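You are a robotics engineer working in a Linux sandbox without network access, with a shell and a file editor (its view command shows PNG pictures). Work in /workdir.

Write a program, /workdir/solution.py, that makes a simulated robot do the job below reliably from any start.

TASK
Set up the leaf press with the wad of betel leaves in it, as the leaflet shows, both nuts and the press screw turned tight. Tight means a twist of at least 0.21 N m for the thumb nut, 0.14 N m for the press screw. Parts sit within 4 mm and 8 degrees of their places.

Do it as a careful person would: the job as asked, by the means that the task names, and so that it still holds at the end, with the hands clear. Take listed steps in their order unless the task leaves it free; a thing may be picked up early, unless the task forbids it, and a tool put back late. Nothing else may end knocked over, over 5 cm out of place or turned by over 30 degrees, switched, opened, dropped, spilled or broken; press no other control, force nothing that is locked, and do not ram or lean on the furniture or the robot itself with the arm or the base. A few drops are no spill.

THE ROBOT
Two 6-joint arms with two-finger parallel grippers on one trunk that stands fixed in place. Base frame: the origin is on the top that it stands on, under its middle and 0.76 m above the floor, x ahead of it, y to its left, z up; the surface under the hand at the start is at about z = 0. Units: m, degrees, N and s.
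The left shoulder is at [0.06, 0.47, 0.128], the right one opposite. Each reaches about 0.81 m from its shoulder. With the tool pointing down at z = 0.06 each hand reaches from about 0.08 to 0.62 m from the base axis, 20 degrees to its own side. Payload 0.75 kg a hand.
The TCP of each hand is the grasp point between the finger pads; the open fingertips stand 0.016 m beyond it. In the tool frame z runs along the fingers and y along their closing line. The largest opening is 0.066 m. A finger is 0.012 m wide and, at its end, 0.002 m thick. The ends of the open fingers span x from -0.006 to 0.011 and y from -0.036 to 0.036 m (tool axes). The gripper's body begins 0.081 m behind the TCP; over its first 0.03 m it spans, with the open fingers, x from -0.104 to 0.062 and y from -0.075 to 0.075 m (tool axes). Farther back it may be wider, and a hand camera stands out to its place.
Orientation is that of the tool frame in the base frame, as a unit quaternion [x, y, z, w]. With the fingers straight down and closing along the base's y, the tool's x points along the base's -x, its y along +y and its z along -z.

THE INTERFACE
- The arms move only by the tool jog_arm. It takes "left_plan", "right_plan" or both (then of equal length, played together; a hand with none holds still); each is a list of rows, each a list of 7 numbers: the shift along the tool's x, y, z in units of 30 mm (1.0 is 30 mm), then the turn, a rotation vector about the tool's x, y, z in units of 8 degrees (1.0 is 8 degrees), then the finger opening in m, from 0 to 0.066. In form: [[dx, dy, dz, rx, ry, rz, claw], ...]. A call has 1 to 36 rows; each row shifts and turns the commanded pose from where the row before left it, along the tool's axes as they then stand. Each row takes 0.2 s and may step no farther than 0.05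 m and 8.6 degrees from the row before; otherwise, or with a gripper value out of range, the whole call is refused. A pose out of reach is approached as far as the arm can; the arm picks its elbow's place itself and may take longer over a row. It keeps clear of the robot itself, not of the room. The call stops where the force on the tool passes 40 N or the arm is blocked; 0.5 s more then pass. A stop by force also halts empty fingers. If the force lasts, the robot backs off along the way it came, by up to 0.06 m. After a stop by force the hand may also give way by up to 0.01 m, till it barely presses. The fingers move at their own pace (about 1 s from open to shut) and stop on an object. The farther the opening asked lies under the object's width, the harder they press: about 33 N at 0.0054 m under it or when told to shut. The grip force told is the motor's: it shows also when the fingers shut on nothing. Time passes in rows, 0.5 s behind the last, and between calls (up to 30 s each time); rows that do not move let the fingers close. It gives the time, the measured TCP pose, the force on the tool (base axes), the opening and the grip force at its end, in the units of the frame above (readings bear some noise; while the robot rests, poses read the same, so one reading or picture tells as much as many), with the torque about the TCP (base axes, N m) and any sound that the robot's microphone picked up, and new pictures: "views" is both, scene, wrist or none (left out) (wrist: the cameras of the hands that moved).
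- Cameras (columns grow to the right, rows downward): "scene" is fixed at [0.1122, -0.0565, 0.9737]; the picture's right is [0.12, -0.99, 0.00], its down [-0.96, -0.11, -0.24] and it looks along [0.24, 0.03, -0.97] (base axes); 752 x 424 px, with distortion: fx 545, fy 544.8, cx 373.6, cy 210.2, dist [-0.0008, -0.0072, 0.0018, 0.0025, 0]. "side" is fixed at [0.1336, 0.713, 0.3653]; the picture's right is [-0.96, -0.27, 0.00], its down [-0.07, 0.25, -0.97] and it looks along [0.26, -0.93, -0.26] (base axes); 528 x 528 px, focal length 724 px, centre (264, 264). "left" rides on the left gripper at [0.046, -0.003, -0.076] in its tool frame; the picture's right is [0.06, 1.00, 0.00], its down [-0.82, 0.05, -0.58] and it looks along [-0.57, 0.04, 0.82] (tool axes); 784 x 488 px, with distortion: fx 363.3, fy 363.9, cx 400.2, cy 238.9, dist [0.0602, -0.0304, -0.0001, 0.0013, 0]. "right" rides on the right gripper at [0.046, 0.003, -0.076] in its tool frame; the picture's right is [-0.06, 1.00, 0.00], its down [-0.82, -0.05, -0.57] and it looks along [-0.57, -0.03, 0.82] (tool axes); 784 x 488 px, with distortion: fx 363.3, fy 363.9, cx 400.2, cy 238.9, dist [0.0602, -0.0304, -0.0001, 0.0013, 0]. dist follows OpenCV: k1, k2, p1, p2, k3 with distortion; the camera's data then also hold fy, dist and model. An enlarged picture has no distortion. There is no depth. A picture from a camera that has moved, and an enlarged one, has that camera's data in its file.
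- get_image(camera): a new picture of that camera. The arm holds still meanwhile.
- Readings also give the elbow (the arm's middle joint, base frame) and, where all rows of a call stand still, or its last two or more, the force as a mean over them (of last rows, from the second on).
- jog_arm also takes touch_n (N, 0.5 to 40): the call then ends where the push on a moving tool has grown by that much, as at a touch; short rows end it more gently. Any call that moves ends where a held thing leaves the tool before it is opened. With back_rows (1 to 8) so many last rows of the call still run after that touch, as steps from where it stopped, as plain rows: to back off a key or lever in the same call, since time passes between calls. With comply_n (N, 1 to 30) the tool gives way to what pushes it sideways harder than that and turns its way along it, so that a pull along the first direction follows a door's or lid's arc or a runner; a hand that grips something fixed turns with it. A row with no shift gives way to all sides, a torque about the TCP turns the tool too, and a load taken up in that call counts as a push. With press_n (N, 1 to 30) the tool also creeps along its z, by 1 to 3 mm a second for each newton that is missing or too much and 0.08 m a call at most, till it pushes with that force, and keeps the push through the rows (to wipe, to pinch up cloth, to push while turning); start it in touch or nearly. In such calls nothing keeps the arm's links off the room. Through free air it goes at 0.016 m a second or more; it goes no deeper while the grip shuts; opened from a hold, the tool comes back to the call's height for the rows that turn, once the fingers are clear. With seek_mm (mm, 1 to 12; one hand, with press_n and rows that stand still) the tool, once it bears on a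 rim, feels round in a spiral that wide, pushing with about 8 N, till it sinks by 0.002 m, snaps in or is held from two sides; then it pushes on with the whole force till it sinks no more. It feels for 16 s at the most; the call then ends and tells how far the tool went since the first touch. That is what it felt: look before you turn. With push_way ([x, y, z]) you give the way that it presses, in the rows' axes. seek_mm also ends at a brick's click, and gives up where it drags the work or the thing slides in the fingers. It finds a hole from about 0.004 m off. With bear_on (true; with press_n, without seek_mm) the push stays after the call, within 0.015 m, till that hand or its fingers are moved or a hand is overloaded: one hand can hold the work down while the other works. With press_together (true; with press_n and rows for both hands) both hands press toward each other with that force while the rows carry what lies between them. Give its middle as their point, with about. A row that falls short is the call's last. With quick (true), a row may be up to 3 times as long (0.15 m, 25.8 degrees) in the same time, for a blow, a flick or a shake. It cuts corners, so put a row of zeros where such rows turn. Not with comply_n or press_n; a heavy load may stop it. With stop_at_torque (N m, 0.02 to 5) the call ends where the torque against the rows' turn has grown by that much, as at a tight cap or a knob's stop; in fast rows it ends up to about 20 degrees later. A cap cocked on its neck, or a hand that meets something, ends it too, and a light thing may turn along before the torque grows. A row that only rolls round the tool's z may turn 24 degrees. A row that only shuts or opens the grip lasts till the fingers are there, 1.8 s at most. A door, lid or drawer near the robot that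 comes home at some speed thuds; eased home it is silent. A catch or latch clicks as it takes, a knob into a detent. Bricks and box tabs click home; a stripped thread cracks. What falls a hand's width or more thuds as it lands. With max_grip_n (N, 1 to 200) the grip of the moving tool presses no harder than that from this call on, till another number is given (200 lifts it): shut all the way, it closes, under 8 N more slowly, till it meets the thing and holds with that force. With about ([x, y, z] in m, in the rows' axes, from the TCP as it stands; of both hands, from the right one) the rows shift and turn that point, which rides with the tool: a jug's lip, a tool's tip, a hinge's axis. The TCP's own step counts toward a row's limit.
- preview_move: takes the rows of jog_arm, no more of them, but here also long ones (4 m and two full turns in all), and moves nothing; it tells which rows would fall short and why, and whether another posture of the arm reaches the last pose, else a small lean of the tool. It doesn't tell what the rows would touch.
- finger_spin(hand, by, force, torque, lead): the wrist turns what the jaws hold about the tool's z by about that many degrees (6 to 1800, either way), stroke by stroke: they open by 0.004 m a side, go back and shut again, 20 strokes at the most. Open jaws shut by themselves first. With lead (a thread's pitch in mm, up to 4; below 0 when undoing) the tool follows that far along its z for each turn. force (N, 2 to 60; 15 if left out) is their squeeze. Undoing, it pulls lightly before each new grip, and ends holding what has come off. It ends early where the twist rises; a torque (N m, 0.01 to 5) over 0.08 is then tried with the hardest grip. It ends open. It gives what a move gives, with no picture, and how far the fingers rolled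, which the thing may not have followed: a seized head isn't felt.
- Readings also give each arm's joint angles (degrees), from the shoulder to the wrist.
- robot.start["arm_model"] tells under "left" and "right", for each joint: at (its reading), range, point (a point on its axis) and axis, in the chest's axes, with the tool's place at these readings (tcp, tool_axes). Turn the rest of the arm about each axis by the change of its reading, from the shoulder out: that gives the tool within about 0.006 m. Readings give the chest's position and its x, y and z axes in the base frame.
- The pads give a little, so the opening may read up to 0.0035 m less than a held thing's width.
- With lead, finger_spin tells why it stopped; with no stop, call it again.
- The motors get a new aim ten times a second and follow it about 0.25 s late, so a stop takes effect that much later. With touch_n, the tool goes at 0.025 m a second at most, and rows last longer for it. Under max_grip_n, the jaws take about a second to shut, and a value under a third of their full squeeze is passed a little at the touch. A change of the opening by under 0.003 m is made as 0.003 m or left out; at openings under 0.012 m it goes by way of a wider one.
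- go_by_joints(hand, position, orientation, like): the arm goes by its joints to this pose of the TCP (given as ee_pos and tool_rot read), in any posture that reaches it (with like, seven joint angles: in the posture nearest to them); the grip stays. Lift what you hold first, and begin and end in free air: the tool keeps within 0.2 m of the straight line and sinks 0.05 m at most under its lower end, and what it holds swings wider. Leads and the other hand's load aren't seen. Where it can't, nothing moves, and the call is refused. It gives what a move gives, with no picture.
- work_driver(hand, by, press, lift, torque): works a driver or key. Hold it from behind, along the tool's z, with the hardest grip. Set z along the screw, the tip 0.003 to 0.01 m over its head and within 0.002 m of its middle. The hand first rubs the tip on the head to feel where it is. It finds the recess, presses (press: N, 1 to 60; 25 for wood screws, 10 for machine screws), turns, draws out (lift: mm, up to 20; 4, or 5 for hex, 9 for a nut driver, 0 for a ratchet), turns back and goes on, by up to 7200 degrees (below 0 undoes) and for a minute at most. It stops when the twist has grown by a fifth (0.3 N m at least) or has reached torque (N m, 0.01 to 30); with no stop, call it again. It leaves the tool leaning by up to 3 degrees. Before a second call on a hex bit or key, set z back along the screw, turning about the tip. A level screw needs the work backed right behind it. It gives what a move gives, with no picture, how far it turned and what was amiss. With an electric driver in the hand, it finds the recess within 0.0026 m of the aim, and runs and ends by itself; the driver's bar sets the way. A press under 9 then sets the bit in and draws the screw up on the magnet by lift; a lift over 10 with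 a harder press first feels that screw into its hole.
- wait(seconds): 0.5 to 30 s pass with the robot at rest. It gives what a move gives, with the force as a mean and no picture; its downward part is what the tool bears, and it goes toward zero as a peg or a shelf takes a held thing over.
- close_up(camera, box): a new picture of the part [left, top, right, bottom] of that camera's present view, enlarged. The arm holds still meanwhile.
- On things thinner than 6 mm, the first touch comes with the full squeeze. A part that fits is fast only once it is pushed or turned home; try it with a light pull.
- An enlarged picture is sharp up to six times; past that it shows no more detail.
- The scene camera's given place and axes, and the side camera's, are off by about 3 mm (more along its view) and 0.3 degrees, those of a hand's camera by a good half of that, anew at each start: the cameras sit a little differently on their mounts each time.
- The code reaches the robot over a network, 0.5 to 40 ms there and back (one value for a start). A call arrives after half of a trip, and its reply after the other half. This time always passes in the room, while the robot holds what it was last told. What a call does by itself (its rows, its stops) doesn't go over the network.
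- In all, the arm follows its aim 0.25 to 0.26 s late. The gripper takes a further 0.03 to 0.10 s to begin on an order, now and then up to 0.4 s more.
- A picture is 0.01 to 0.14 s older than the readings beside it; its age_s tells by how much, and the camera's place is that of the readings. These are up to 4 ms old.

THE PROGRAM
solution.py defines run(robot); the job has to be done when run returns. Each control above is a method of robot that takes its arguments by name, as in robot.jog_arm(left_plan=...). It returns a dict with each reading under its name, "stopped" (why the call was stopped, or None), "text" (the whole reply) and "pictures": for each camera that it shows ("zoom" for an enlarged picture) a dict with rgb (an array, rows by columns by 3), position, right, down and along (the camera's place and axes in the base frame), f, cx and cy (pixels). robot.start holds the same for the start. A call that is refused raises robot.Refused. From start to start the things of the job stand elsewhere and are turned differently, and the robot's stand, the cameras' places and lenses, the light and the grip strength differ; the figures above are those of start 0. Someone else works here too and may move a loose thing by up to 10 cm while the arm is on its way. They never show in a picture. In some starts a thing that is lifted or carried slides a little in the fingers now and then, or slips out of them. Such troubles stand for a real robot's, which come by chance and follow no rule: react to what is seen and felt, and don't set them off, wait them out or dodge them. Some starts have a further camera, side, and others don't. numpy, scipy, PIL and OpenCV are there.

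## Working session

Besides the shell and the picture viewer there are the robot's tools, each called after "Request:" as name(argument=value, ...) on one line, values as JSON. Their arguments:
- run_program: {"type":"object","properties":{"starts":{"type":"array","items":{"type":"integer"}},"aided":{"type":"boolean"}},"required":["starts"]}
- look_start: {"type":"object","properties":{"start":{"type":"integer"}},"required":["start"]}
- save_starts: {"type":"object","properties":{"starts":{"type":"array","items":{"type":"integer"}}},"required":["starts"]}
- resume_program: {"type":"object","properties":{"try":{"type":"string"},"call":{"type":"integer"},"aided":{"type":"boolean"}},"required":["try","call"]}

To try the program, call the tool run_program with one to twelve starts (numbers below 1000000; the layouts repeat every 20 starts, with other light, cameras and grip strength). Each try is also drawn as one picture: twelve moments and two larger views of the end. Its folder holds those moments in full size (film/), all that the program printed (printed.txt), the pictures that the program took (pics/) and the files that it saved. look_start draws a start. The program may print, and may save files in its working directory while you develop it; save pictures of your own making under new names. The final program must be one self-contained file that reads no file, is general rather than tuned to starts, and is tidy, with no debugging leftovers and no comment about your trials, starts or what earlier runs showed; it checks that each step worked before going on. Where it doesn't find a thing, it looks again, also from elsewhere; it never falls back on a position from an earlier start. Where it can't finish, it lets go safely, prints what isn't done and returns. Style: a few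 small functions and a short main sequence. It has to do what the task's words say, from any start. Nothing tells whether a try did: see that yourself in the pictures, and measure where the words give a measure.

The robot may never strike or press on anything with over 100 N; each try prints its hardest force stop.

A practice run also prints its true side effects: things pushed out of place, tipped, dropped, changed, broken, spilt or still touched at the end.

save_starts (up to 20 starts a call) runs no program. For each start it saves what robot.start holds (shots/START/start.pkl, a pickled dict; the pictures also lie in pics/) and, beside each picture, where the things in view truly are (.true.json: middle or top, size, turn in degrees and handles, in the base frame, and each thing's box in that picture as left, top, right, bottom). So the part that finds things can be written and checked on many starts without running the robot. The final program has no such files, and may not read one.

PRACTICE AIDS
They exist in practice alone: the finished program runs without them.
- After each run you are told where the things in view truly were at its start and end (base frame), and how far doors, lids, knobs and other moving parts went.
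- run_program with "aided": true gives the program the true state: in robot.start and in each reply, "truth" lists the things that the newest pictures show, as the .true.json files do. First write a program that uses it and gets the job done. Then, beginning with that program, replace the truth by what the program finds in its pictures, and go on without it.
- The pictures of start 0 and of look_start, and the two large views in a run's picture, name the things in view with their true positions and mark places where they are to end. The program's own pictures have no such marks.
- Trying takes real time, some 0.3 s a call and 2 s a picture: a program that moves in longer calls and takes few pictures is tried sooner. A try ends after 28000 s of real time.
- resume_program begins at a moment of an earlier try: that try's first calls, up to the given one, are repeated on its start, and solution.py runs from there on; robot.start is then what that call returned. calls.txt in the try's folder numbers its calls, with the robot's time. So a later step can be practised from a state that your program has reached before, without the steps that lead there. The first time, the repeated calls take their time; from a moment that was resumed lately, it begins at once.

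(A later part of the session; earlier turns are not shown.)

```bash
cd /workdir && cat src/a_cam.py src/b_map.py src/c_kin.py
```

```text
import copy

import numpy as np
import cv2
from scipy.optimize import least_squares
from scipy.spatial.transform import Rotation

UP = np.array([0.0, 0.0, 1.0])


def unit(v):
    v = np.asarray(v, float)
    return v / np.linalg.norm(v, axis=-1, keepdims=True)


def rot(v):
    return cv2.Rodrigues(np.asarray(v, float))[0]


def rotvec(R):
    return Rotation.from_matrix(R).as_rotvec()


def pose(R=None, p=(0, 0, 0)):
    T = np.eye(4)
    T[:3, :3] = np.eye(3) if R is None else R
    T[:3, 3] = p
    return T


def inv(T):
    return pose(T[:3, :3].T, -T[:3, :3].T @ T[:3, 3])


def apply(T, P):
    return np.asarray(P) @ T[:3, :3].T + T[:3, 3]


def nudge(T, x):
    return pose(rot(x[3:6]) @ T[:3, :3], T[:3, 3] + x[:3])


def blur(img, sigma):
    return cv2.GaussianBlur(img, (0, 0), sigma)


def disc(r):
    return cv2.getStructuringElement(cv2.MORPH_ELLIPSE, (2 * r + 1, 2 * r + 1))


def grey_of(rgb):
    """The colour that a grey of middle brightness has in this picture."""
    c = np.log(blur(rgb.astype(np.float32), 1.5)[::4, ::4].reshape(-1, 3) + 8)
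    c = c[c[:, 1] > np.percentile(c[:, 1], 35)]
    tint = c - c[:, 1:2]
    middle = np.median(tint, axis=0)
    for width in (0.15, 0.1, 0.07, 0.07):
        middle = np.average(tint, axis=0, weights=np.exp(-0.5 * ((tint - middle) ** 2).sum(axis=1) / width ** 2) + 1e-9)
    return np.exp(middle + np.percentile(c[:, 1], 35))


class View:
    """A picture without distortion, and the camera's pose T."""

    def __init__(self, pic, white=None):
        self.K = np.array([[pic["f"], 0, pic["cx"]], [0, pic.get("fy", pic["f"]), pic["cy"]], [0, 0, 1.0]])
        self.rgb = np.ascontiguousarray(pic["rgb"])
        self.free = np.full(self.rgb.shape[:2], 255, np.uint8)
        if "dist" in pic:
            self.rgb, self.free = (cv2.undistort(a, self.K, np.asarray(pic["dist"], float)) for a in (self.rgb, self.free))
        self.free = cv2.erode(self.free, disc(3), borderValue=0)
        axes = np.array([pic["right"], pic["down"], pic["along"]], float).T
        self.T = self.told = pose(Rotation.from_matrix(axes).as_matrix(), pic["position"])
        self.white = grey_of(self.rgb) if white is None else white
        self.slopes = self.greens = None

    @property
    def eye(self):
        return self.T[:3, 3]

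    def shows(self, point, border=0):
        uv = self.project(point)
        return bool(np.all(uv > border) and np.all(uv < np.array(self.free.shape[::-1]) - border))

    def project(self, P, T=None):
        q = apply(inv(self.T if T is None else T), P)
        return (q[..., :2] / np.maximum(q[..., 2:], 1e-3)) * self.K[[0, 1], [0, 1]] + self.K[:2, 2]

    def cover(self, P, margin, T=None):
        """Takes the convex outline of these points out of the usable part of the picture."""
        hull = cv2.convexHull(np.clip(self.project(P, T), -9000, 9000).astype(np.int32))
        cv2.fillConvexPoly(self.free, hull, 0)
        cv2.polylines(self.free, [hull], True, 0, max(1, int(2 * margin)))

    def ortho(self, img, corner, size, step, z=0.0, T=None):
        Ti = inv(self.T if T is None else T)
        plane = np.array([[step, 0, corner[0]], [0, step, corner[1]], [0, 0, z], [0, 0, 1]])
        return cv2.warpPerspective(img, self.K @ Ti[:3] @ plane, size, flags=cv2.INTER_LINEAR | cv2.WARP_INVERSE_MAP)


def gap(A, B):
    """Shift and turn that take pose B to pose A."""
    return np.r_[A[:3, 3] - B[:3, 3], rotvec(A[:3, :3] @ B[:3, :3].T)]
def pattern(rgb, ok, fine, wide):
    """Band-passed brightness with even contrast, blind to light, colour cast and what is not ok."""
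    w = ok.astype(np.float32)
    g = np.log(rgb.astype(np.float32).mean(axis=2) + 12)
    mean = lambda a, s: blur(a * w, s) / (blur(w, s) + 1e-4)
    band = (mean(g, fine) - mean(g, wide)) * w
    energy = np.sqrt(mean(band * band, 2 * wide))
    return band / (energy + 0.03), energy


def peak(score):
    """Place (column, row) and height of the highest score, between pixels; None if it lies on the border."""
    _, top, _, (u, v) = cv2.minMaxLoc(score)
    if not (0 < u < score.shape[1] - 1 and 0 < v < score.shape[0] - 1):
        return None
    s = score[v - 1:v + 2, u - 1:u + 2].astype(float)
    g = np.array([s[1, 2] - s[1, 0], s[2, 1] - s[0, 1]]) / 2
    xy = (s[2, 2] + s[0, 0] - s[0, 2] - s[2, 0]) / 4
    H = np.array([[s[1, 0] + s[1, 2] - 2 * top, xy], [xy, s[0, 1] + s[2, 1] - 2 * top]])
    sharp = np.linalg.eigvalsh(-H)
    if sharp[0] < 0.12 * sharp[1] or sharp[1] <= 0:
        return None
    return np.array([u, v]) - np.clip(np.linalg.solve(H, g), -1, 1), top


class Cloth:
    """The table top as the scene camera shows it; a hand camera finds its true pose on this pattern."""
    CORNER, SIZE, STEP = (-0.06, -0.56), (780, 1120), 0.001

    def __init__(self, views, things):
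        total, weight = 0, 1e-6
        for view in views:
            w = (cv2.erode(self.flat(view, view.free), disc(1)) == 255) * view.K[0, 0] ** 6
            total, weight = total + self.flat(view, view.rgb) * w[..., None], weight + w
        self.rgb = (total / weight[..., None]).astype(np.uint8)
        self.ok = weight > 1
        bare = copy.copy(views[0])
        bare.free = bare.free.copy()
        for thing in things:
            for piece in thing.shape.pieces:
                bare.cover(apply(thing.T, piece), 2)
        self.ok &= ~self.plain() & (self.flat(bare, bare.free) == 255)
        small = cv2.resize(self.rgb, None, fx=0.5, fy=0.5, interpolation=cv2.INTER_AREA)
        self.layers = {1: (pattern(self.rgb, self.ok, 1.0, 4)[0], self.ok),
                       2: (pattern(small, self.ok[::2, ::2], 1.0, 6)[0], self.ok[::2, ::2])}

    def plain(self):
        """Where large things without the pattern lie: boards, plates, the leaflet, the arms."""
        rough = pattern(self.rgb, self.ok, 0.8, 2)[1]
        calm = cv2.morphologyEx((rough < 0.3 * np.median(rough[self.ok])).astype(np.uint8), cv2.MORPH_OPEN, disc(2))
        mask = np.zeros_like(calm)
        for outline in cv2.findContours(calm, cv2.RETR_EXTERNAL, cv2.CHAIN_APPROX_SIMPLE)[0]:
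            if cv2.contourArea(outline) > 500:
                cv2.drawContours(mask, [outline], -1, 1, -1)
        return cv2.dilate(cv2.morphologyEx(mask, cv2.MORPH_CLOSE, disc(20)), disc(10)) > 0

    def flat(self, view, img):
        return view.ortho(img, self.CORNER, self.SIZE, self.STEP)

    def matches(self, view, T, level, half, reach, least):
        """Pairs of a point on the table and the pixel that shows it."""
        ref, ref_ok = self.layers[level]
        step = self.STEP * level
        corner = np.array(self.CORNER) + (level - 1) * self.STEP / 2
        soft = blur(view.rgb, max(0.3, 0.4 * step * view.K[0, 0] / T[2, 3] * 0.8))
        img = view.ortho(soft, corner, ref.shape[::-1], step, T=T)
        ok = view.ortho(view.free, corner, ref.shape[::-1], step, T=T) == 255
        v, u = np.mgrid[:ref.shape[0], :ref.shape[1]]
        dx, dy = corner[0] + u * step - T[0, 3], corner[1] + v * step - T[1, 3]
        ok &= (np.hypot(dx, dy) < 2.2 * T[2, 3]) & (dx * T[0, 2] + dy * T[1, 2] > T[2, 3] * T[2, 2])
        cur, energy = pattern(img, ok, 1.0, 2 + 2 * level)
        full = cv2.blur((ok & ref_ok if reach < 8 else ok).astype(np.float32), (2 * half + 1,) * 2) > (0.97 if level == 1 else 0.75)
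        use = full & (energy > 0.035)
        apart = max(half // 2, int(np.sqrt(use.sum() / 260)))
        m, points, pixels = half + reach, [], []
        for r, c in zip(*np.nonzero(use & (u % apart == 0) & (v % apart == 0))):
            if m <= r < ref.shape[0] - m and m <= c < ref.shape[1] - m:
                found = peak(cv2.matchTemplate(ref[r - m:r + m + 1, c - m:c + m + 1],
                                               cur[r - half:r + half + 1, c - half:c + half + 1], cv2.TM_CCOEFF_NORMED))
                if found and found[1] > least:
                    points.append([*(corner + (found[0] - reach + (c, r)) * step), 0])
                    pixels.append([*(corner + np.array([c, r]) * step), 0])
        return np.reshape(points, (-1, 3)), view.project(np.reshape(pixels, (-1, 3)), T)

    def turn_to_fit(self, view, guess):
        """Pairs of points and pixels that agree on one turn of the camera, from a guess that may be some degrees off."""
        P, uv = self.matches(view, guess, 2, 10, int(np.clip(120 * guess[2, 3], 16, 32)), 0.45)
        rays = unit(np.c_[(uv - view.K[:2, 2]) / view.K[[0, 1], [0, 1]], np.ones(len(uv))]) @ guess[:3, :3].T
        aims, best = unit(P - guess[:3, 3]), []
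        for pair in np.random.default_rng(0).integers(len(P), size=(150, 2)) if len(P) else ():
            if rays[pair[0]] @ rays[pair[1]] < 0.995:
                turn = Rotation.align_vectors(aims[pair], rays[pair])[0]
                agree = np.flatnonzero(np.linalg.norm(turn.apply(rays) - aims, axis=1) < 0.025)
                if len(agree) > len(best) and turn.magnitude() < 0.25:
                    best = agree
        return P[best], uv[best]

    def locate(self, view, guess, rough):
        """The camera's true pose, its covariance and the number of spots that bear it out; None if lost."""
        stages = [(0.002, 2, 8, 6), (0.001, 1, 11, 4)] * rough + [(0.0005, 1, 11, 3), (0.0002, 0, 0, 0)]
        x, (P, uv) = np.zeros(6), self.turn_to_fit(view, guess) if rough else self.matches(view, guess, 1, 11, 6, 0.6)
        for noise, level, half, reach in stages:
            if len(P) < 6:
                return None
            scale = view.K[0, 0] * noise / np.linalg.norm(P - guess[:3, 3], axis=1)[:, None]
            miss = lambda x: np.r_[((view.project(P, nudge(guess, x)) - uv) / scale).ravel(), x[:3] / 0.012, x[3:] / 0.15]
            result = least_squares(miss, x, loss="cauchy", x_scale=0.01)
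            x = result.x
            if level:
                P, uv = self.matches(view, nudge(guess, x), level, half, reach, 0.6)
        good = (np.linalg.norm(result.fun[:-6].reshape(-1, 2), axis=1) < 2.5).sum()
        return (nudge(guess, x), 9 * np.linalg.inv(result.jac.T @ result.jac), good) if good >= 10 else None
def turn_z(a):
    return np.array([[np.cos(a), -np.sin(a), 0], [np.sin(a), np.cos(a), 0], [0, 0, 1]])


def turn_y(a):
    return np.array([[np.cos(a), 0, np.sin(a)], [0, 1, 0], [-np.sin(a), 0, np.cos(a)]])


def spun(T, angle):
    return T @ pose(turn_z(angle))


def lifted(T, height):
    return pose(T[:3, :3], T[:3, 3] + UP * height)


def backed(T, distance):
    return T @ pose(p=(0, 0, -distance))


class Linkage:
    """The arm's kinematics in radians, with the elbow up and the wrist bent one way.
    errors: of the six joints' zeros, of the shoulder's place and tilt, and of the hand's place on the wrist."""
    UPPER, FORE, HAND = np.array([0.0595, 0, 0.3]), 0.3, 0.1997
    KINK = np.arctan2(UPPER[0], UPPER[2])
    LIMITS = np.radians([[-170, -100, 14, -165, 12, -168], [170, 68, 170, 165, 123, 168]])

    def __init__(self, shoulder, errors=np.zeros(14)):
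        self.shoulder, self.errors = shoulder, errors
        self.base = pose(rot([*errors[9:11], 0]), shoulder + errors[6:9])
        self.hand = errors[11:] + UP * self.HAND

    def forward(self, q):
        q = q + self.errors[:6]
        waist = turn_z(q[0])
        fore = waist @ turn_y(q[1] + q[2]) @ turn_z(q[3])
        R = fore @ turn_y(q[4]) @ turn_z(q[5])
        return self.base @ pose(R, waist @ turn_y(q[1]) @ self.UPPER + fore[:, 2] * self.FORE + R @ self.hand)

    def solve(self, T):
        """Joint angles for this pose; where it is too far, those of the stretched arm."""
        T = inv(self.base) @ T
        w, upper = T[:3, 3] - T[:3, :3] @ self.hand, np.linalg.norm(self.UPPER)
        bend = np.arccos(min(1, max(-1, (w @ w - upper ** 2 - self.FORE ** 2) / (2 * upper * self.FORE))))
        lean = np.arctan2(np.hypot(*w[:2]), w[2]) - np.arctan2(self.FORE * np.sin(bend), upper + self.FORE * np.cos(bend))
        q = [np.arctan2(w[1], w[0]), lean - self.KINK, bend + self.KINK]
        M = (turn_z(q[0]) @ turn_y(q[1] + q[2])).T @ T[:3, :3]
        return np.array(q + [np.arctan2(M[1, 2], M[0, 2]), np.arctan2(np.hypot(*M[:2, 2]), M[2, 2]), np.arctan2(M[2, 1], -M[2, 0])]) - self.errors[:6]

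    def spare(self, q):
        """How far each joint is from its nearer limit."""
        return np.minimum(q - self.LIMITS[0], self.LIMITS[1] - q)
```

```bash
cd /workdir && cat src/d_shape.py src/e_parts.py
```

```text
class Shape:
    """Turned pieces (x of the axis, outline of (radius, z) points) and boxes (lowest corner, highest corner), in mm.
    From the height lobed on, a piece has six lobes. Of a soft shape only the outline shows."""

    def __init__(self, turned, boxes=(), lobed=np.inf, soft=False):
        self.lobed, self.soft = lobed / 1000, soft
        self.turned = [(x / 1000, np.array(outline, float) / 1000) for x, outline in turned]
        self.boxes = np.array(boxes, float).reshape(-1, 2, 3) / 1000
        self.tables = []
        for _, outline in self.turned:
            table = np.zeros((1200, 200), np.uint8)
            cv2.fillPoly(table, [np.round((outline + (0, 0.1)) * 4000).astype(np.int32)], 1)
            self.tables.append(cv2.erode(table, disc(1)) > 0)
        self.skin, self.pieces = np.vstack(self.surfaces(0.001)), self.surfaces(0.006)
        self.points = np.vstack(self.pieces)
        self.middle = UP * self.points[:, 2].max() / 2

    def swell(self, angle, z):
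        return 1 + 0.072 * np.cos(6 * angle) * (z >= self.lobed)

    def ring(self, x, r, z, angles):
        r = r * self.swell(angles, z)
        return np.c_[x + r * np.cos(angles), r * np.sin(angles), z + 0 * angles]

    def surfaces(self, spacing):
        """Points all over each piece."""
        pieces = []
        for x, outline in self.turned:
            a = np.linspace(0, 2 * np.pi, 8 + int(2 * np.pi * outline[:, 0].max() / spacing))
            steps = np.vstack([outline[:1]] + [between(p, q, spacing) for p, q in zip(outline, outline[1:])])
            pieces.append(np.vstack([self.ring(x, r, z, a) for r, z in steps]))
        return pieces + [frustum((*lo[:2], *hi[:2], lo[2]), (*lo[:2], *hi[:2], hi[2]), spacing) for lo, hi in self.boxes]

    def inside(self, P):
        row = np.clip((P[..., 2] + 0.1) * 4000 + 0.5, 0, 1199).astype(int)
        hit = np.zeros(P.shape[:-1], bool)
        for (x, _), table in zip(self.turned, self.tables):
            r = np.hypot(P[..., 0] - x, P[..., 1])
            if self.lobed < np.inf:
                r /= self.swell(np.arctan2(P[..., 1], P[..., 0]), P[..., 2])
            hit |= table[row, np.minimum(r * 4000 + 0.5, 199).astype(int)]
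        for lo, hi in self.boxes:
            hit |= ((P > lo + 3e-4) & (P < hi - 3e-4)).all(axis=-1)
        return hit

    def hides(self, P, eye, reach=0.09):
        steps = 0.0008 + reach * np.linspace(0, 1, 48) ** 1.6
        return self.inside(P[:, None] + unit(eye - P)[:, None] * steps[:, None]).any(axis=1)

    def facing(self, x, low, high, angles, eye):
        """Above zero where the band between two points of an outline faces the eye."""
        at, on = (self.ring(x, *(low + high) / 2, angles + step) for step in (0, 0.001))
        return (np.cross(on - at, self.ring(x, *high, angles) - at) * (eye - at)).sum(axis=1)

    def edges(self, eye, spacing):
        """Points on the edges and outlines that the eye sees, and their tangents."""
        points, tangents, lines = [], [], []
        for x, outline in self.turned:
            for i in np.flatnonzero(outline[:, 0] > 0):
                a = np.linspace(0, 2 * np.pi, max(12, int(2 * np.pi * outline[i, 0] / spacing)), endpoint=False)
                if self.soft:
                    a = a[self.facing(x, *outline[i - 1:i + 1], a, eye) * self.facing(x, *outline[i:i + 2], a, eye) < 0]
                points.append(self.ring(x, *outline[i], a))
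                tangents.append(unit(self.ring(x, *outline[i], a + 0.001) - points[-1]))
            for low, high in zip(outline, outline[1:]):
                if high[1] - low[1] > 0.003 and low[0] > 0:
                    a = np.linspace(0, 2 * np.pi, 49)
                    f = self.facing(x, low, high, a, eye)
                    i = np.flatnonzero(f[:-1] * f[1:] < 0)
                    a = a[i] + a[1] * f[i] / (f[i] - f[i + 1])
                    lines += zip(self.ring(x, *low, a), self.ring(x, *high, a))
        for (x0, y0, z0), (x1, y1, z1) in self.boxes:
            ring = [(x1, y1), (x0, y1), (x0, y0), (x1, y0), (x1, y1)]
            for a, b in zip(ring, ring[1:]):
                lines += [[(*a, z0), (*b, z0)], [(*a, z1), (*b, z1)], [(*a, z0), (*a, z1)]]
        for a, b in np.array(lines):
            n = max(1, int(np.linalg.norm(b - a) / spacing))
            points.append(a + (b - a) * ((np.arange(n) + 0.5) / n)[:, None])
            tangents.append(np.tile(unit(b - a), (n, 1)))
        points, tangents = np.vstack(points), np.vstack(tangents)
        seen = ~self.hides(points, eye)
        return points[seen], tangents[seen]


def between(a, b, spacing):
    a, b = np.asarray(a, float), np.asarray(b, float)
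    return np.linspace(a, b, 2 + int(np.abs(b - a).max() / spacing))


def frustum(first, last, spacing):
    """Points on the body between two level rectangles, each given as (x0, y0, x1, y1, z)."""
    points, layers = [], between(first, last, spacing)
    for i, (x0, y0, x1, y1, z) in enumerate(layers):
        grid = np.stack(np.meshgrid(between(x0, x1, spacing), between(y0, y1, spacing), z), axis=-1)[:, :, 0]
        points += [grid.reshape(-1, 3)] if i in (0, len(layers) - 1) else [grid[0], grid[-1], grid[:, 0], grid[:, -1]]
    return np.vstack(points)
POST_X = 62.0
BOARD = ((-160, -52.5, 0), (160, 52.5, 8))
POST = [(0, 14), (7.2, 14), (7.2, 118), (4, 118), (4, 141.7), (2.8, 143), (0, 143)]
SHAPES = {
    "blue board": Shape([], [BOARD]),
    "teal board": Shape([(75, [(13, 8), (13, 34), (6.5, 34)])], [BOARD] + [((x - 4, -48, 8), (x + 4, -8, 18)) for x in (-30, -110)]),
    "frame": Shape([(0, [(34, 14), (34, 19.8), (30.7, 19.8), (30.4, 14)]), (POST_X, POST), (-POST_X, POST)], [((-85, -48, 0.5), (85, 48, 13.2))]),
    "beaker": Shape([(0, [(0, 0), (27.5, 0), (29, 1.5), (29, 52), (27.3, 51.2), (27.3, 2), (0, 2)])]),
    "basket": Shape([(0, [(0, 0), (22, 0), (24.3, 3), (24.3, 30), (31, 30), (31, 33), (24.3, 33), (24.3, 49), (22.1, 47), (22.1, 2), (0, 2)])]),
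    "wad": Shape([(0, [(0, 0), (14.6, 0), (15.6, 4), (15.6, 12), (14.8, 17.7), (0, 17.7)])], soft=True),
    "piston": Shape([(0, [(0, 0), (19, 0), (20.4, 1), (20.4, 8.8), (8, 12), (8, 44.3), (0, 44.3)])]),
    "crossbar": Shape([(0, [(12, 11), (12, 14), (7.6, 14)]), (POST_X, [(4.8, 11)]), (-POST_X, [(4.8, 11)])], [((-80, -15, 0), (80, 15, 11))]),
    "nut": Shape([(0, [(4.2, 0), (8, 0), (8, 5.8), (13.65, 5.8), (13.02, 14), (4.2, 14)])]),
    "screw": Shape([(0, [(0, 0), (4, 0), (5.8, 3.5), (5.8, 24), (11, 24), (11, 28), (6, 28), (6, 46), (17, 46), (19.6, 49), (19.6, 59),
                         (17, 62), (0, 62)])], lobed=46),
}


class Fingers:
    """The outlines of the two finger ends in the tool frame."""
    LINES = np.array([[(7.5, 0, 16.9), (-0.7, 0, 16.9)], [(-1.7, 0, 16.9), (-16.7, 4.1, -25)], [(8.5, 4.2, 14), (14.6, 15.8, -15)]]) / 1000
    WEDGE = np.array([(-1.7, 0, 17), (8.5, 0, 17), (8.5, 3, 17), (-21, 5, -36), (19, 5, -36), (19, 24, -36), (-21, 24, -36)]) / 1000
    ROOT = np.array([(x, y, z) for x in (-22, 30) for y in (5, 26) for z in (-42, -66)]) / 1000

    def __init__(self, opening):
        self.both = lambda P: [(P + (0, opening / 2, 0)) * (1, side, 1) for side in (1, -1)]

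    def edges(self, eye, spacing):
        lines = np.vstack(self.both(self.LINES))
        a, b = np.repeat(lines, 14, axis=0).transpose(1, 0, 2)
        return a + (b - a) * np.tile(np.linspace(0.1, 1, 14), len(lines))[:, None], unit(b - a)


FINGER = np.vstack([frustum((-3, 0, 9.5, 3, 17), (-21, 5, 19, 24, -36), 4), frustum((-21, 5, 19, 24, -36), (-22, 5, 30, 26, -75), 8)]) / 1000
BODY = np.vstack([frustum((x0, -y, x1, y, z0), (x0, -y, x1, y, z1), 9) for x0, x1, y, z0, z1 in
                  ((-25, 25, 75, -75, -112), (25, 64, 14, -74, -102), (-106, -25, 35, -105, -145), (-38, 38, 42, -112, -240))]) / 1000


def hand_points(opening):
    finger = FINGER + (0, opening / 2, 0)
    return np.vstack([finger, finger * (1, -1, 1), BODY])
```

```bash
cd /workdir && cat src/f_find.py src/f_fit.py src/f_room.py
```

```text
def above(x, low, high):
    return np.clip((x - low) / (high - low), 0, 1)


def colour_share(rgb, white, colour):
    """How well each pixel has the named colour, from 0 to 1."""
    c = np.log((rgb.astype(np.float32) + 8) / white.astype(np.float32))
    red, blue, light = c[..., 0] - c[..., 1], c[..., 2] - c[..., 1], c.mean(axis=-1)
    plain = lambda: above(np.hypot(red, blue), 0.35, 0.18)
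    return {
        "blue": lambda: above(blue, 0.08, 0.18) * above(blue - red, 0.25, 0.4),
        "teal": lambda: above(red, -0.15, -0.28) * above(abs(blue), 0.25, 0.15),
        "red": lambda: above(red, 0.15, 0.35) * above(red + 2 * blue, -0.4, -0.1),
        "green": lambda: above(red, -0.05, -0.15) * above(blue, -0.08, -0.2),
        "brass": lambda: np.maximum(above(blue, -0.12, -0.3) * above(abs(red - 0.1), 0.35, 0.22), 0.8 * above(rgb[..., :2].min(axis=-1), 225, 245)),
        "white": lambda: plain() * above(light, -0.2, 0.3),
        "black": lambda: above(np.hypot(red, blue), 0.45, 0.25) * above(light, -0.25, -0.7),
        "steel": plain,
    }[colour]()


def greens(view):
    """The same view, showing only how green each pixel is."""
    if view.greens is None:
        c = np.log((blur(view.rgb.astype(np.float32), 0.7) + 8) / view.white)
        share = above(c[..., 0] - c[..., 1], 0.05, -0.05) * above(c[..., 2] - c[..., 1], 0.06, -0.1)
        view.greens = copy.copy(view)
        view.greens.rgb, view.greens.slopes = np.dstack([share * 120 + 60] * 3).astype(np.uint8), None
    return view.greens


# kind: a circle on the part (radius, height on it), the tilts it may stand at, the angles it may have fallen by,
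# and its colours, each between two heights on it
LOOKS = {
    "frame": (0.0325, 0.0198, (), (), [("red", 0, 0.0135)]),
    "crossbar": (0.010, 0.014, (), (90, 180), [("red", 0, 0.0111)]),
    "basket": (0.0232, 0.049, (17,), (76, 180), [("steel", 0, 1)]),
    "beaker": (0.0282, 0.052, (13,), (90, 180), [("steel", 0, 1)]),
    "piston": (0.0204, 0.0088, (17,), (109,), [("white", 0, 1)]),
    "wad": (0.0153, 0.0177, (), (90,), [("green", 0, 1)]),
    "screw": (0.019, 0.046, (), (90,), [("black", 0.046, 0.061), ("steel", 0, 0.045)]),
    "nut": (0.0133, 0.014, (15, 45), (90, 180), [("brass", 0, 1)]),
}
AREA = (0.04, -0.47), (560, 900), 0.001
ON_TABLE = np.array([0.01, 0.01, 1e-4, 1e-4, 1e-4, 0.1])
LOOSE = np.array([0.01, 0.01, 0.005, 0.2, 0.2, 0.2])


def mosaic(views, z, area=AREA):
    """The pictures laid on the level plane at height z, the sharpest on top; and where they show it."""
    total, weight = 0, 1e-9
    for view in views:
        w = (cv2.erode(view.ortho(view.free, *area, z), disc(1)) == 255) * np.float32(view.K[0, 0] / 500) ** 6
        total, weight = total + view.ortho(view.rgb, *area, z) * w[..., None], weight + w
    return (total / weight[..., None]).astype(np.uint8), weight > 1e-6


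def find_board(kind, views):
    rgb, _ = mosaic(views, 0.008)
    mask = cv2.morphologyEx((colour_share(blur(rgb, 1), views[0].white, kind.split()[0]) > 0.5).astype(np.uint8), cv2.MORPH_OPEN, disc(5))
    outlines = cv2.findContours(cv2.morphologyEx(mask, cv2.MORPH_CLOSE, disc(25)), cv2.RETR_EXTERNAL, cv2.CHAIN_APPROX_SIMPLE)[0]
    if not outlines:
        return None
    corners = cv2.boxPoints(cv2.minAreaRect(max(outlines, key=cv2.contourArea))) * AREA[2] + AREA[0]
    along = max(corners[1] - corners[0], corners[2] - corners[1], key=np.linalg.norm)
    short = max(0, 0.32 - np.linalg.norm(along)) / 2
    tries = [pose(turn_z(np.arctan2(along[1], along[0]) + half), (*(corners.mean(axis=0) + unit(along) * shift), 0))
             for half in (0, np.pi) for shift in (-short, short)]
    T, found, _ = max((fit(SHAPES[kind], T, views, ON_TABLE, (0.004, 0.002, 0.001)) for T in tries), key=lambda result: result[1])
    return T if found > 0.2 else None


class Level:
    """The pictures on one level plane, to search it for flat figures: where allowed, and where they differ from those before."""
    V, U = np.mgrid[-60:61, -60:61] * AREA[2]

    def __init__(self, views, z, allowed, before=None):
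        v, u = np.mgrid[:AREA[1][1], :AREA[1][0]]
        P = np.dstack([u * AREA[2] + AREA[0][0], v * AREA[2] + AREA[0][1], u * 0 + z])
        rgb, ok = mosaic(views, z)
        use = ok & allowed(P)
        if before:
            old, seen = mosaic(before, z)
            change = np.log((blur(rgb, 1.5) + 15.0) / (blur(old, 1.5) + 15.0))
            use &= (blur(abs(change - np.median(change[ok & seen], axis=0)).max(axis=2), 3) > 0.17) | ~seen
        x, y, w, h = cv2.boundingRect(cv2.dilate(use.astype(np.uint8), np.ones((121, 121), np.uint8)) if use.any() else u.astype(np.uint8))
        self.P, self.use, ok, img = (a[y:y + h, x:x + w] for a in (P, use, ok, blur(rgb.astype(np.float32), 1)))
        gx, gy = (cv2.Scharr(img, cv2.CV_32F, *way) / (32 * (blur(img.mean(axis=2), 3)[..., None] + 25)) for way in ((1, 0), (0, 1)))
        xx, yy, xy = ((a * b).sum(axis=2) for a, b in ((gx, gx), (gy, gy), (gx, gy)))
        scale = cv2.erode(ok.astype(np.uint8), disc(4)) / (xx + yy + 0.05 ** 2)
        self.grain, self.colour = ((xx - yy) * scale, 2 * xy * scale), lambda name: colour_share(img, views[0].white, name) * ok

    @staticmethod
    def mean(img, where, factor=1):
        return cv2.filter2D(img.astype(np.float32), -1, (where * factor / where.sum()).astype(np.float32))

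    def edge(self, where, normal):
        return self.mean(self.grain[0], where, np.cos(2 * normal)) + self.mean(self.grain[1], where, np.sin(2 * normal))

    def circle(self, radius, colour):
        r, share = np.hypot(self.U, self.V), self.colour(colour)
        score = self.edge(np.exp(-0.5 * ((r - radius) / 0.0015) ** 2), np.arctan2(self.V, self.U))
        if colour == "red":
            return score + 0.5 * self.mean(share, r < 1.6 * radius + 0.006)
        return score + 0.5 * self.mean(share, r < radius) - 0.2 * self.mean(share, abs(r - radius - 0.008) < 0.004)

    def lying_screw(self, yaw, black, steel):
        along, across = self.U * np.cos(yaw) + self.V * np.sin(yaw), abs(self.V * np.cos(yaw) - self.U * np.sin(yaw))
        knob, shaft = (abs(along) < 0.007) & (across < 0.018), (abs(along + 0.033) < 0.02)
        sides = shaft * np.exp(-0.5 * ((across - 0.0058) / 0.001) ** 2)
        ends = (across < 0.018) * np.exp(-0.5 * ((abs(along) - 0.008) / 0.002) ** 2)
        return (self.edge(sides, yaw + np.pi / 2) + 0.4 * self.edge(ends, yaw) + 0.5 * self.mean(black, knob)
                + self.mean(steel, shaft & (across < 0.005)) * 0.5 - 0.3 * self.mean(steel, shaft & (abs(across - 0.012) < 0.004)))

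    def peaks(self, score, count):
        rows, columns = np.nonzero((score == cv2.dilate(score, disc(7))) & self.use)
        best = np.argsort(-score[rows, columns])[:count]
        return list(zip(rows[best], columns[best]))


def resting(kind, angle, yaw, point):
    """The part tipped by angle and turned by yaw, with its middle over the point and its underside at the point's height."""
    R = turn_z(yaw) @ rot(np.radians(angle) * np.eye(3)[int(kind != "crossbar")])
    return pose(R, point - np.r_[(R @ SHAPES[kind].middle)[:2], (SHAPES[kind].points @ R[2]).min()])


def guesses(kind, views, allowed, count, before=None, fallen=False):
    """For each of the likeliest spots in these pictures from one eye, the poses that the part may have there."""
    radius, height, tilts, falls, ((colour, _, _), *_) = LOOKS[kind]
    turns = {
        "frame": [turn_z(a) for a in np.radians(np.arange(0, 180, 10))],
        "crossbar": [turn_z(a) @ rot([b, 0, 0]) for a in np.radians(np.arange(0, 180, 7.5)) for b in (0, 0.6, -0.6)],
        "screw": [turn_y(np.pi)],
    }.get(kind, [np.eye(3)] + [rot(np.radians(a) * turn_z(b)[0]) for a in tilts for b in np.arange(6) * np.pi / 3])
    level = Level(views, {"frame": height, "crossbar": 0.026, "screw": 0.026}.get(kind, height + 0.006), allowed, before)
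    found = [[pose(R, level.P[at] - R[:, 2] * height) for R in turns] for at in level.peaks(level.circle(radius, colour), count)]
    if kind == "screw":
        yaws, black, steel = np.radians(np.arange(0, 360, 10)), level.colour("black"), level.colour("steel")
        scores = np.array([level.lying_screw(yaw, black, steel) for yaw in yaws])
        for at in level.peaks(scores.max(axis=0), 2 * count):
            turns = [turn_z(yaws[scores[:, at[0], at[1]].argmax()] + a) @ turn_y(np.pi / 2) for a in (0, 0.25, -0.25)]
            found.append([pose(R, level.P[at] - R[:, 2] * back + UP * rise) for R in turns for back, rise in ((0.054, 0.003), (0.05, 0), (0.058, -0.004))])
    elif fallen and falls:
        stances = [resting(kind, angle, yaw, UP * 0.004) for angle in falls for yaw in np.radians(np.arange(0, 360, 20))]
        for at in level.peaks(blur(level.colour(colour) * level.use, 500 * radius), count):
            ray, middles = level.P[at] - views[0].eye, [apply(T, SHAPES[kind].middle) for T in stances]
            found.append([pose(T[:3, :3], T[:3, 3] - m + level.P[at] + ray * (m - level.P[at])[2] / ray[2]) for T, m in zip(stances, middles)])
    return found


def coloured(kind, T, views, others=()):
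    """The share of the part's visible surface that has its colours."""
    shape, shares = SHAPES[kind], []
    for colour, low, high in LOOKS[kind][-1]:
        P = shape.points[(shape.points[:, 2] >= low) & (shape.points[:, 2] <= high)]
        P = P[np.linspace(0, len(P) - 1, 120).astype(int)]
        for view in views:
            Q = apply(T, P[~shape.hides(P, apply(inv(T), view.eye))])
            if len(Q) and view.shows(T[:3, 3], -100):
                seen = sample(view.free, view.project(Q)[None])[0] == 255
                for other, place in others:
                    seen &= ~other.hides(apply(inv(place), Q), apply(inv(place), view.eye), 0.16)
                shares += list(colour_share(sample(view.rgb, view.project(Q)[None])[0], view.white, colour)[seen])
    return np.mean(shares) if shares else 0


def refit(kind, T, views, spread, widths, others=()):
    """The part's pose near T, a score for how well it fits the pictures, and the share of it that is in sight.
    The wad's soft outline tells nothing of its tilt."""
    shown = views
    if kind == "wad":
        shown, spread = views + [greens(view) for view in views], spread * (1, 1, 0.3, 0.003, 0.003, 1)
    turns = (0, -0.35, 0.35) if kind == "screw" and widths[0] > 0.002 else (0,)
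    T, found, sight = max((fit(SHAPES[kind], spun(T, turn), shown, spread, widths, others) for turn in turns), key=lambda result: result[1])
    return T, found * min(1, 0.5 + sight) * (0.35 + 0.65 * coloured(kind, T, views, others) if kind in LOOKS else 1), sight


def best_fit(kind, tries, views, others=(), spread=None):
    """Of these guesses, the pose that fits the pictures best, its score, and the share of it that is in sight."""
    spread = (ON_TABLE if kind == "frame" or "board" in kind else LOOSE) if spread is None else spread
    fine = np.clip(min(0.8 * np.linalg.norm(view.eye - tries[0][:3, 3]) / view.K[0, 0] for view in views), 0.0003, 0.001)
    if len(tries) > 15:
        tries = sorted(tries, key=lambda T: -refit(kind, T, views[:1], spread, (0.003,), others)[1])[:10]
    for widths, count in (((0.003, 0.0015), 4), ((0.0015, 0.0008, fine, fine), 1)):
        results = sorted((refit(kind, T, views, spread, widths, others) for T in tries), key=lambda result: -result[1])
        tries = [T for T, _, _ in results[:count]]
    return results[0]
def sample(img, uv):
    uv = uv.astype(np.float32)
    return cv2.remap(img, uv[..., 0], uv[..., 1], cv2.INTER_LINEAR)


def slopes(view):
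    if view.slopes is None:
        img = blur(view.rgb.astype(np.float32), 0.8)
        level = blur(img.mean(axis=2), 3)[..., None] + 25
        view.slopes = [cv2.Scharr(img, cv2.CV_32F, *way) / (32 * level) for way in ((1, 0), (0, 1))]
    return view.slopes


def edge_marks(view, shape, T, width, others):
    """Per model edge point: how it moves across the edge with the pose, and the picture's edges near it."""
    eye = view.eye
    pixel = np.linalg.norm(T[:3, 3] - eye) / view.K[0, 0]
    P, tangent = shape.edges(apply(inv(T), eye), max(3 * pixel, 0.0015, width / 2))
    P, tangent = apply(T, P), tangent @ T[:3, :3].T
    uv = view.project(P)
    keep = sample(view.free, uv[None])[0] == 255
    for other, place in others:
        keep &= ~other.hides(apply(inv(place), P), apply(inv(place), eye), 0.16)
    if keep.sum() < 6:
        return None
    P, tangent, uv = P[keep], tangent[keep], uv[keep]
    along = unit(view.project(P + 1e-4 * tangent) - uv + 1e-12)
    normal = along[:, ::-1] * (1, -1)
    G = np.stack([((view.project(P + 1e-5 * e) - uv) * normal).sum(axis=1) * 1e5 for e in np.eye(3)], axis=1)
    sigma = max(width / pixel, 0.9)
    t = np.arange(-np.ceil(2.5 * sigma) - 1, np.ceil(2.5 * sigma) + 2)
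    spots = uv[:, None] + normal[:, None] * t[:, None]
    gx, gy = (sum(sample(g, spots + k * along[:, None]) for k in (-1.2, 0, 1.2)) / 3 for g in slopes(view))
    across, aside = (np.linalg.norm(gx * n[:, None, :1] + gy * n[:, None, 1:], axis=2) for n in (normal, along))
    a, b, c = across[:, :-2], across[:, 1:-1], across[:, 2:]
    strength = b ** 2 / (b ** 2 + 6 * aside[:, 1:-1] ** 2 + 0.045 ** 2) * ((b >= a) & (b > c))
    strength *= sample(view.free, spots[:, 1:-1]) == 255
    offset = t[1:-1] + np.clip(0.5 * (c - a) / (2 * b - a - c + 1e-9), -0.5, 0.5)
    return np.c_[G, np.cross(P - T[:3, 3], G)], offset, strength, sigma, keep.mean(), uv


def fit(shape, T, views, spread, widths=(0.002, 0.001, 0.0005, 0.0003), others=(), about=None):
    """Lays the shape's edges on the pictures' edges. spread: how far each of the six pose values may be off; lobes turn freely.
    Gives the pose, the share of the edges that were found, and the share that was in sight."""
    about, binds = T if about is None else about, np.eye(6)
    if shape.lobed < np.inf:
        binds[3:, 3:] -= 0.95 * np.outer(T[:3, 2], T[:3, 2])
    stiff = binds @ np.diag(1 / np.square(spread)) @ binds
    found = sight = 0.0
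    views = [view for view in views if view.shows(apply(T, shape.middle), -0.3 * view.free.shape[0])]
    for width in widths:
        marks = [m for m in (edge_marks(view, shape, T, width, others) for view in views) if m]
        if not marks:
            return T, 0.0, 0.0
        x, away = np.zeros(6), gap(T, about)
        for _ in range(5):
            H, g, hits = stiff.copy(), -stiff @ (away + x), []
            for J, offset, strength, sigma, *_ in marks:
                miss = offset - (J @ x)[:, None]
                w = strength * np.exp(-0.5 * (miss / sigma) ** 2)
                weight = 1 / (w.sum(axis=1) + 0.15) / (2.5 * sigma) ** 2
                H += J.T @ (J * (w.sum(axis=1) * weight)[:, None])
                g += J.T @ ((w * miss).sum(axis=1) * weight)
                hits.append(w.max(axis=1))
            x += np.linalg.solve(H, g)
        T = nudge(T, x)
        found, sight = np.concatenate(hits).mean(), max(m[4] for m in marks)
    return T, found, sight
class Room:
    """How high things stand over each spot of the table, to keep the hand clear of them."""
    CORNER, SIZE, STEP = np.array([-0.2, -0.78]), (640, 1040), 0.0015
    MARGINS = (1, 2, 4, 8)

    def __init__(self, things):
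        x, y = self.CORNER[:, None, None] + np.mgrid[:self.SIZE[0], :self.SIZE[1]] * self.STEP
        self.height = np.where((np.hypot(x, y) < 0.05) | ((x < 0) & (abs(y) < 0.05)), 1, 0).astype(np.float32)
        boards = np.vstack([thing.points for thing in things if "board" in thing.kind])
        self.far = boards[:, 0].max()
        self.height = np.maximum(self.height, np.clip((x - self.far - 0.015) * 1.5, 0, 0.28)).astype(np.float32)
        self.sides = boards[:, 1].min() - 0.015, boards[:, 1].max() + 0.015
        for thing in things:
            P = apply(thing.T, thing.shape.skin)
            np.maximum.at(self.height, self.cells(P), P[:, 2].astype(np.float32))
        self.wider = np.stack([cv2.dilate(self.height, disc(r)) for r in self.MARGINS], axis=-1)

    def cells(self, P):
        return tuple(np.clip(((P[:, :2] - self.CORNER) / self.STEP + 0.5).astype(int), 0, np.array(self.SIZE) - 1).T)

    def clearance(self, P, above=0.001):
        """How many of the sideways margins these points keep."""
        return int((self.wider[self.cells(P)] + above < P[:, 2:]).all(axis=0).sum())

    def risk(self, P):
        """What it costs to pass with these points."""
        room = (P[:, 2:] - self.wider[self.cells(P)]).min(axis=0)
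        return (10, 1, 0.2, 0.03, 0)[(room > (-0.002, 0.002, 0.008, 0.02)).sum()] + 3 * self.trespass(P)

    def ground(self, P):
        """The lowest and the highest of what lies under these points and close around them."""
        around = np.vstack([P + (x, y, 0) for x in (-0.004, 0.004) for y in (-0.004, 0.004)])
        heights = self.height[self.cells(around)]
        return heights.min(), heights.max()

    def trespass(self, P):
        """How far the points reach, low down, past the boards' outer edges, where the other dishes stand."""
        y = P[P[:, 2] < 0.055, 1]
        return max(0, self.sides[0] - y.min(), y.max() - self.sides[1]) if len(y) else 0

    def in_sight(self, eye, point):
        P = between(point + unit(eye - point) * 0.012, eye, 0.003)
        return self.clearance(P) > 1
```

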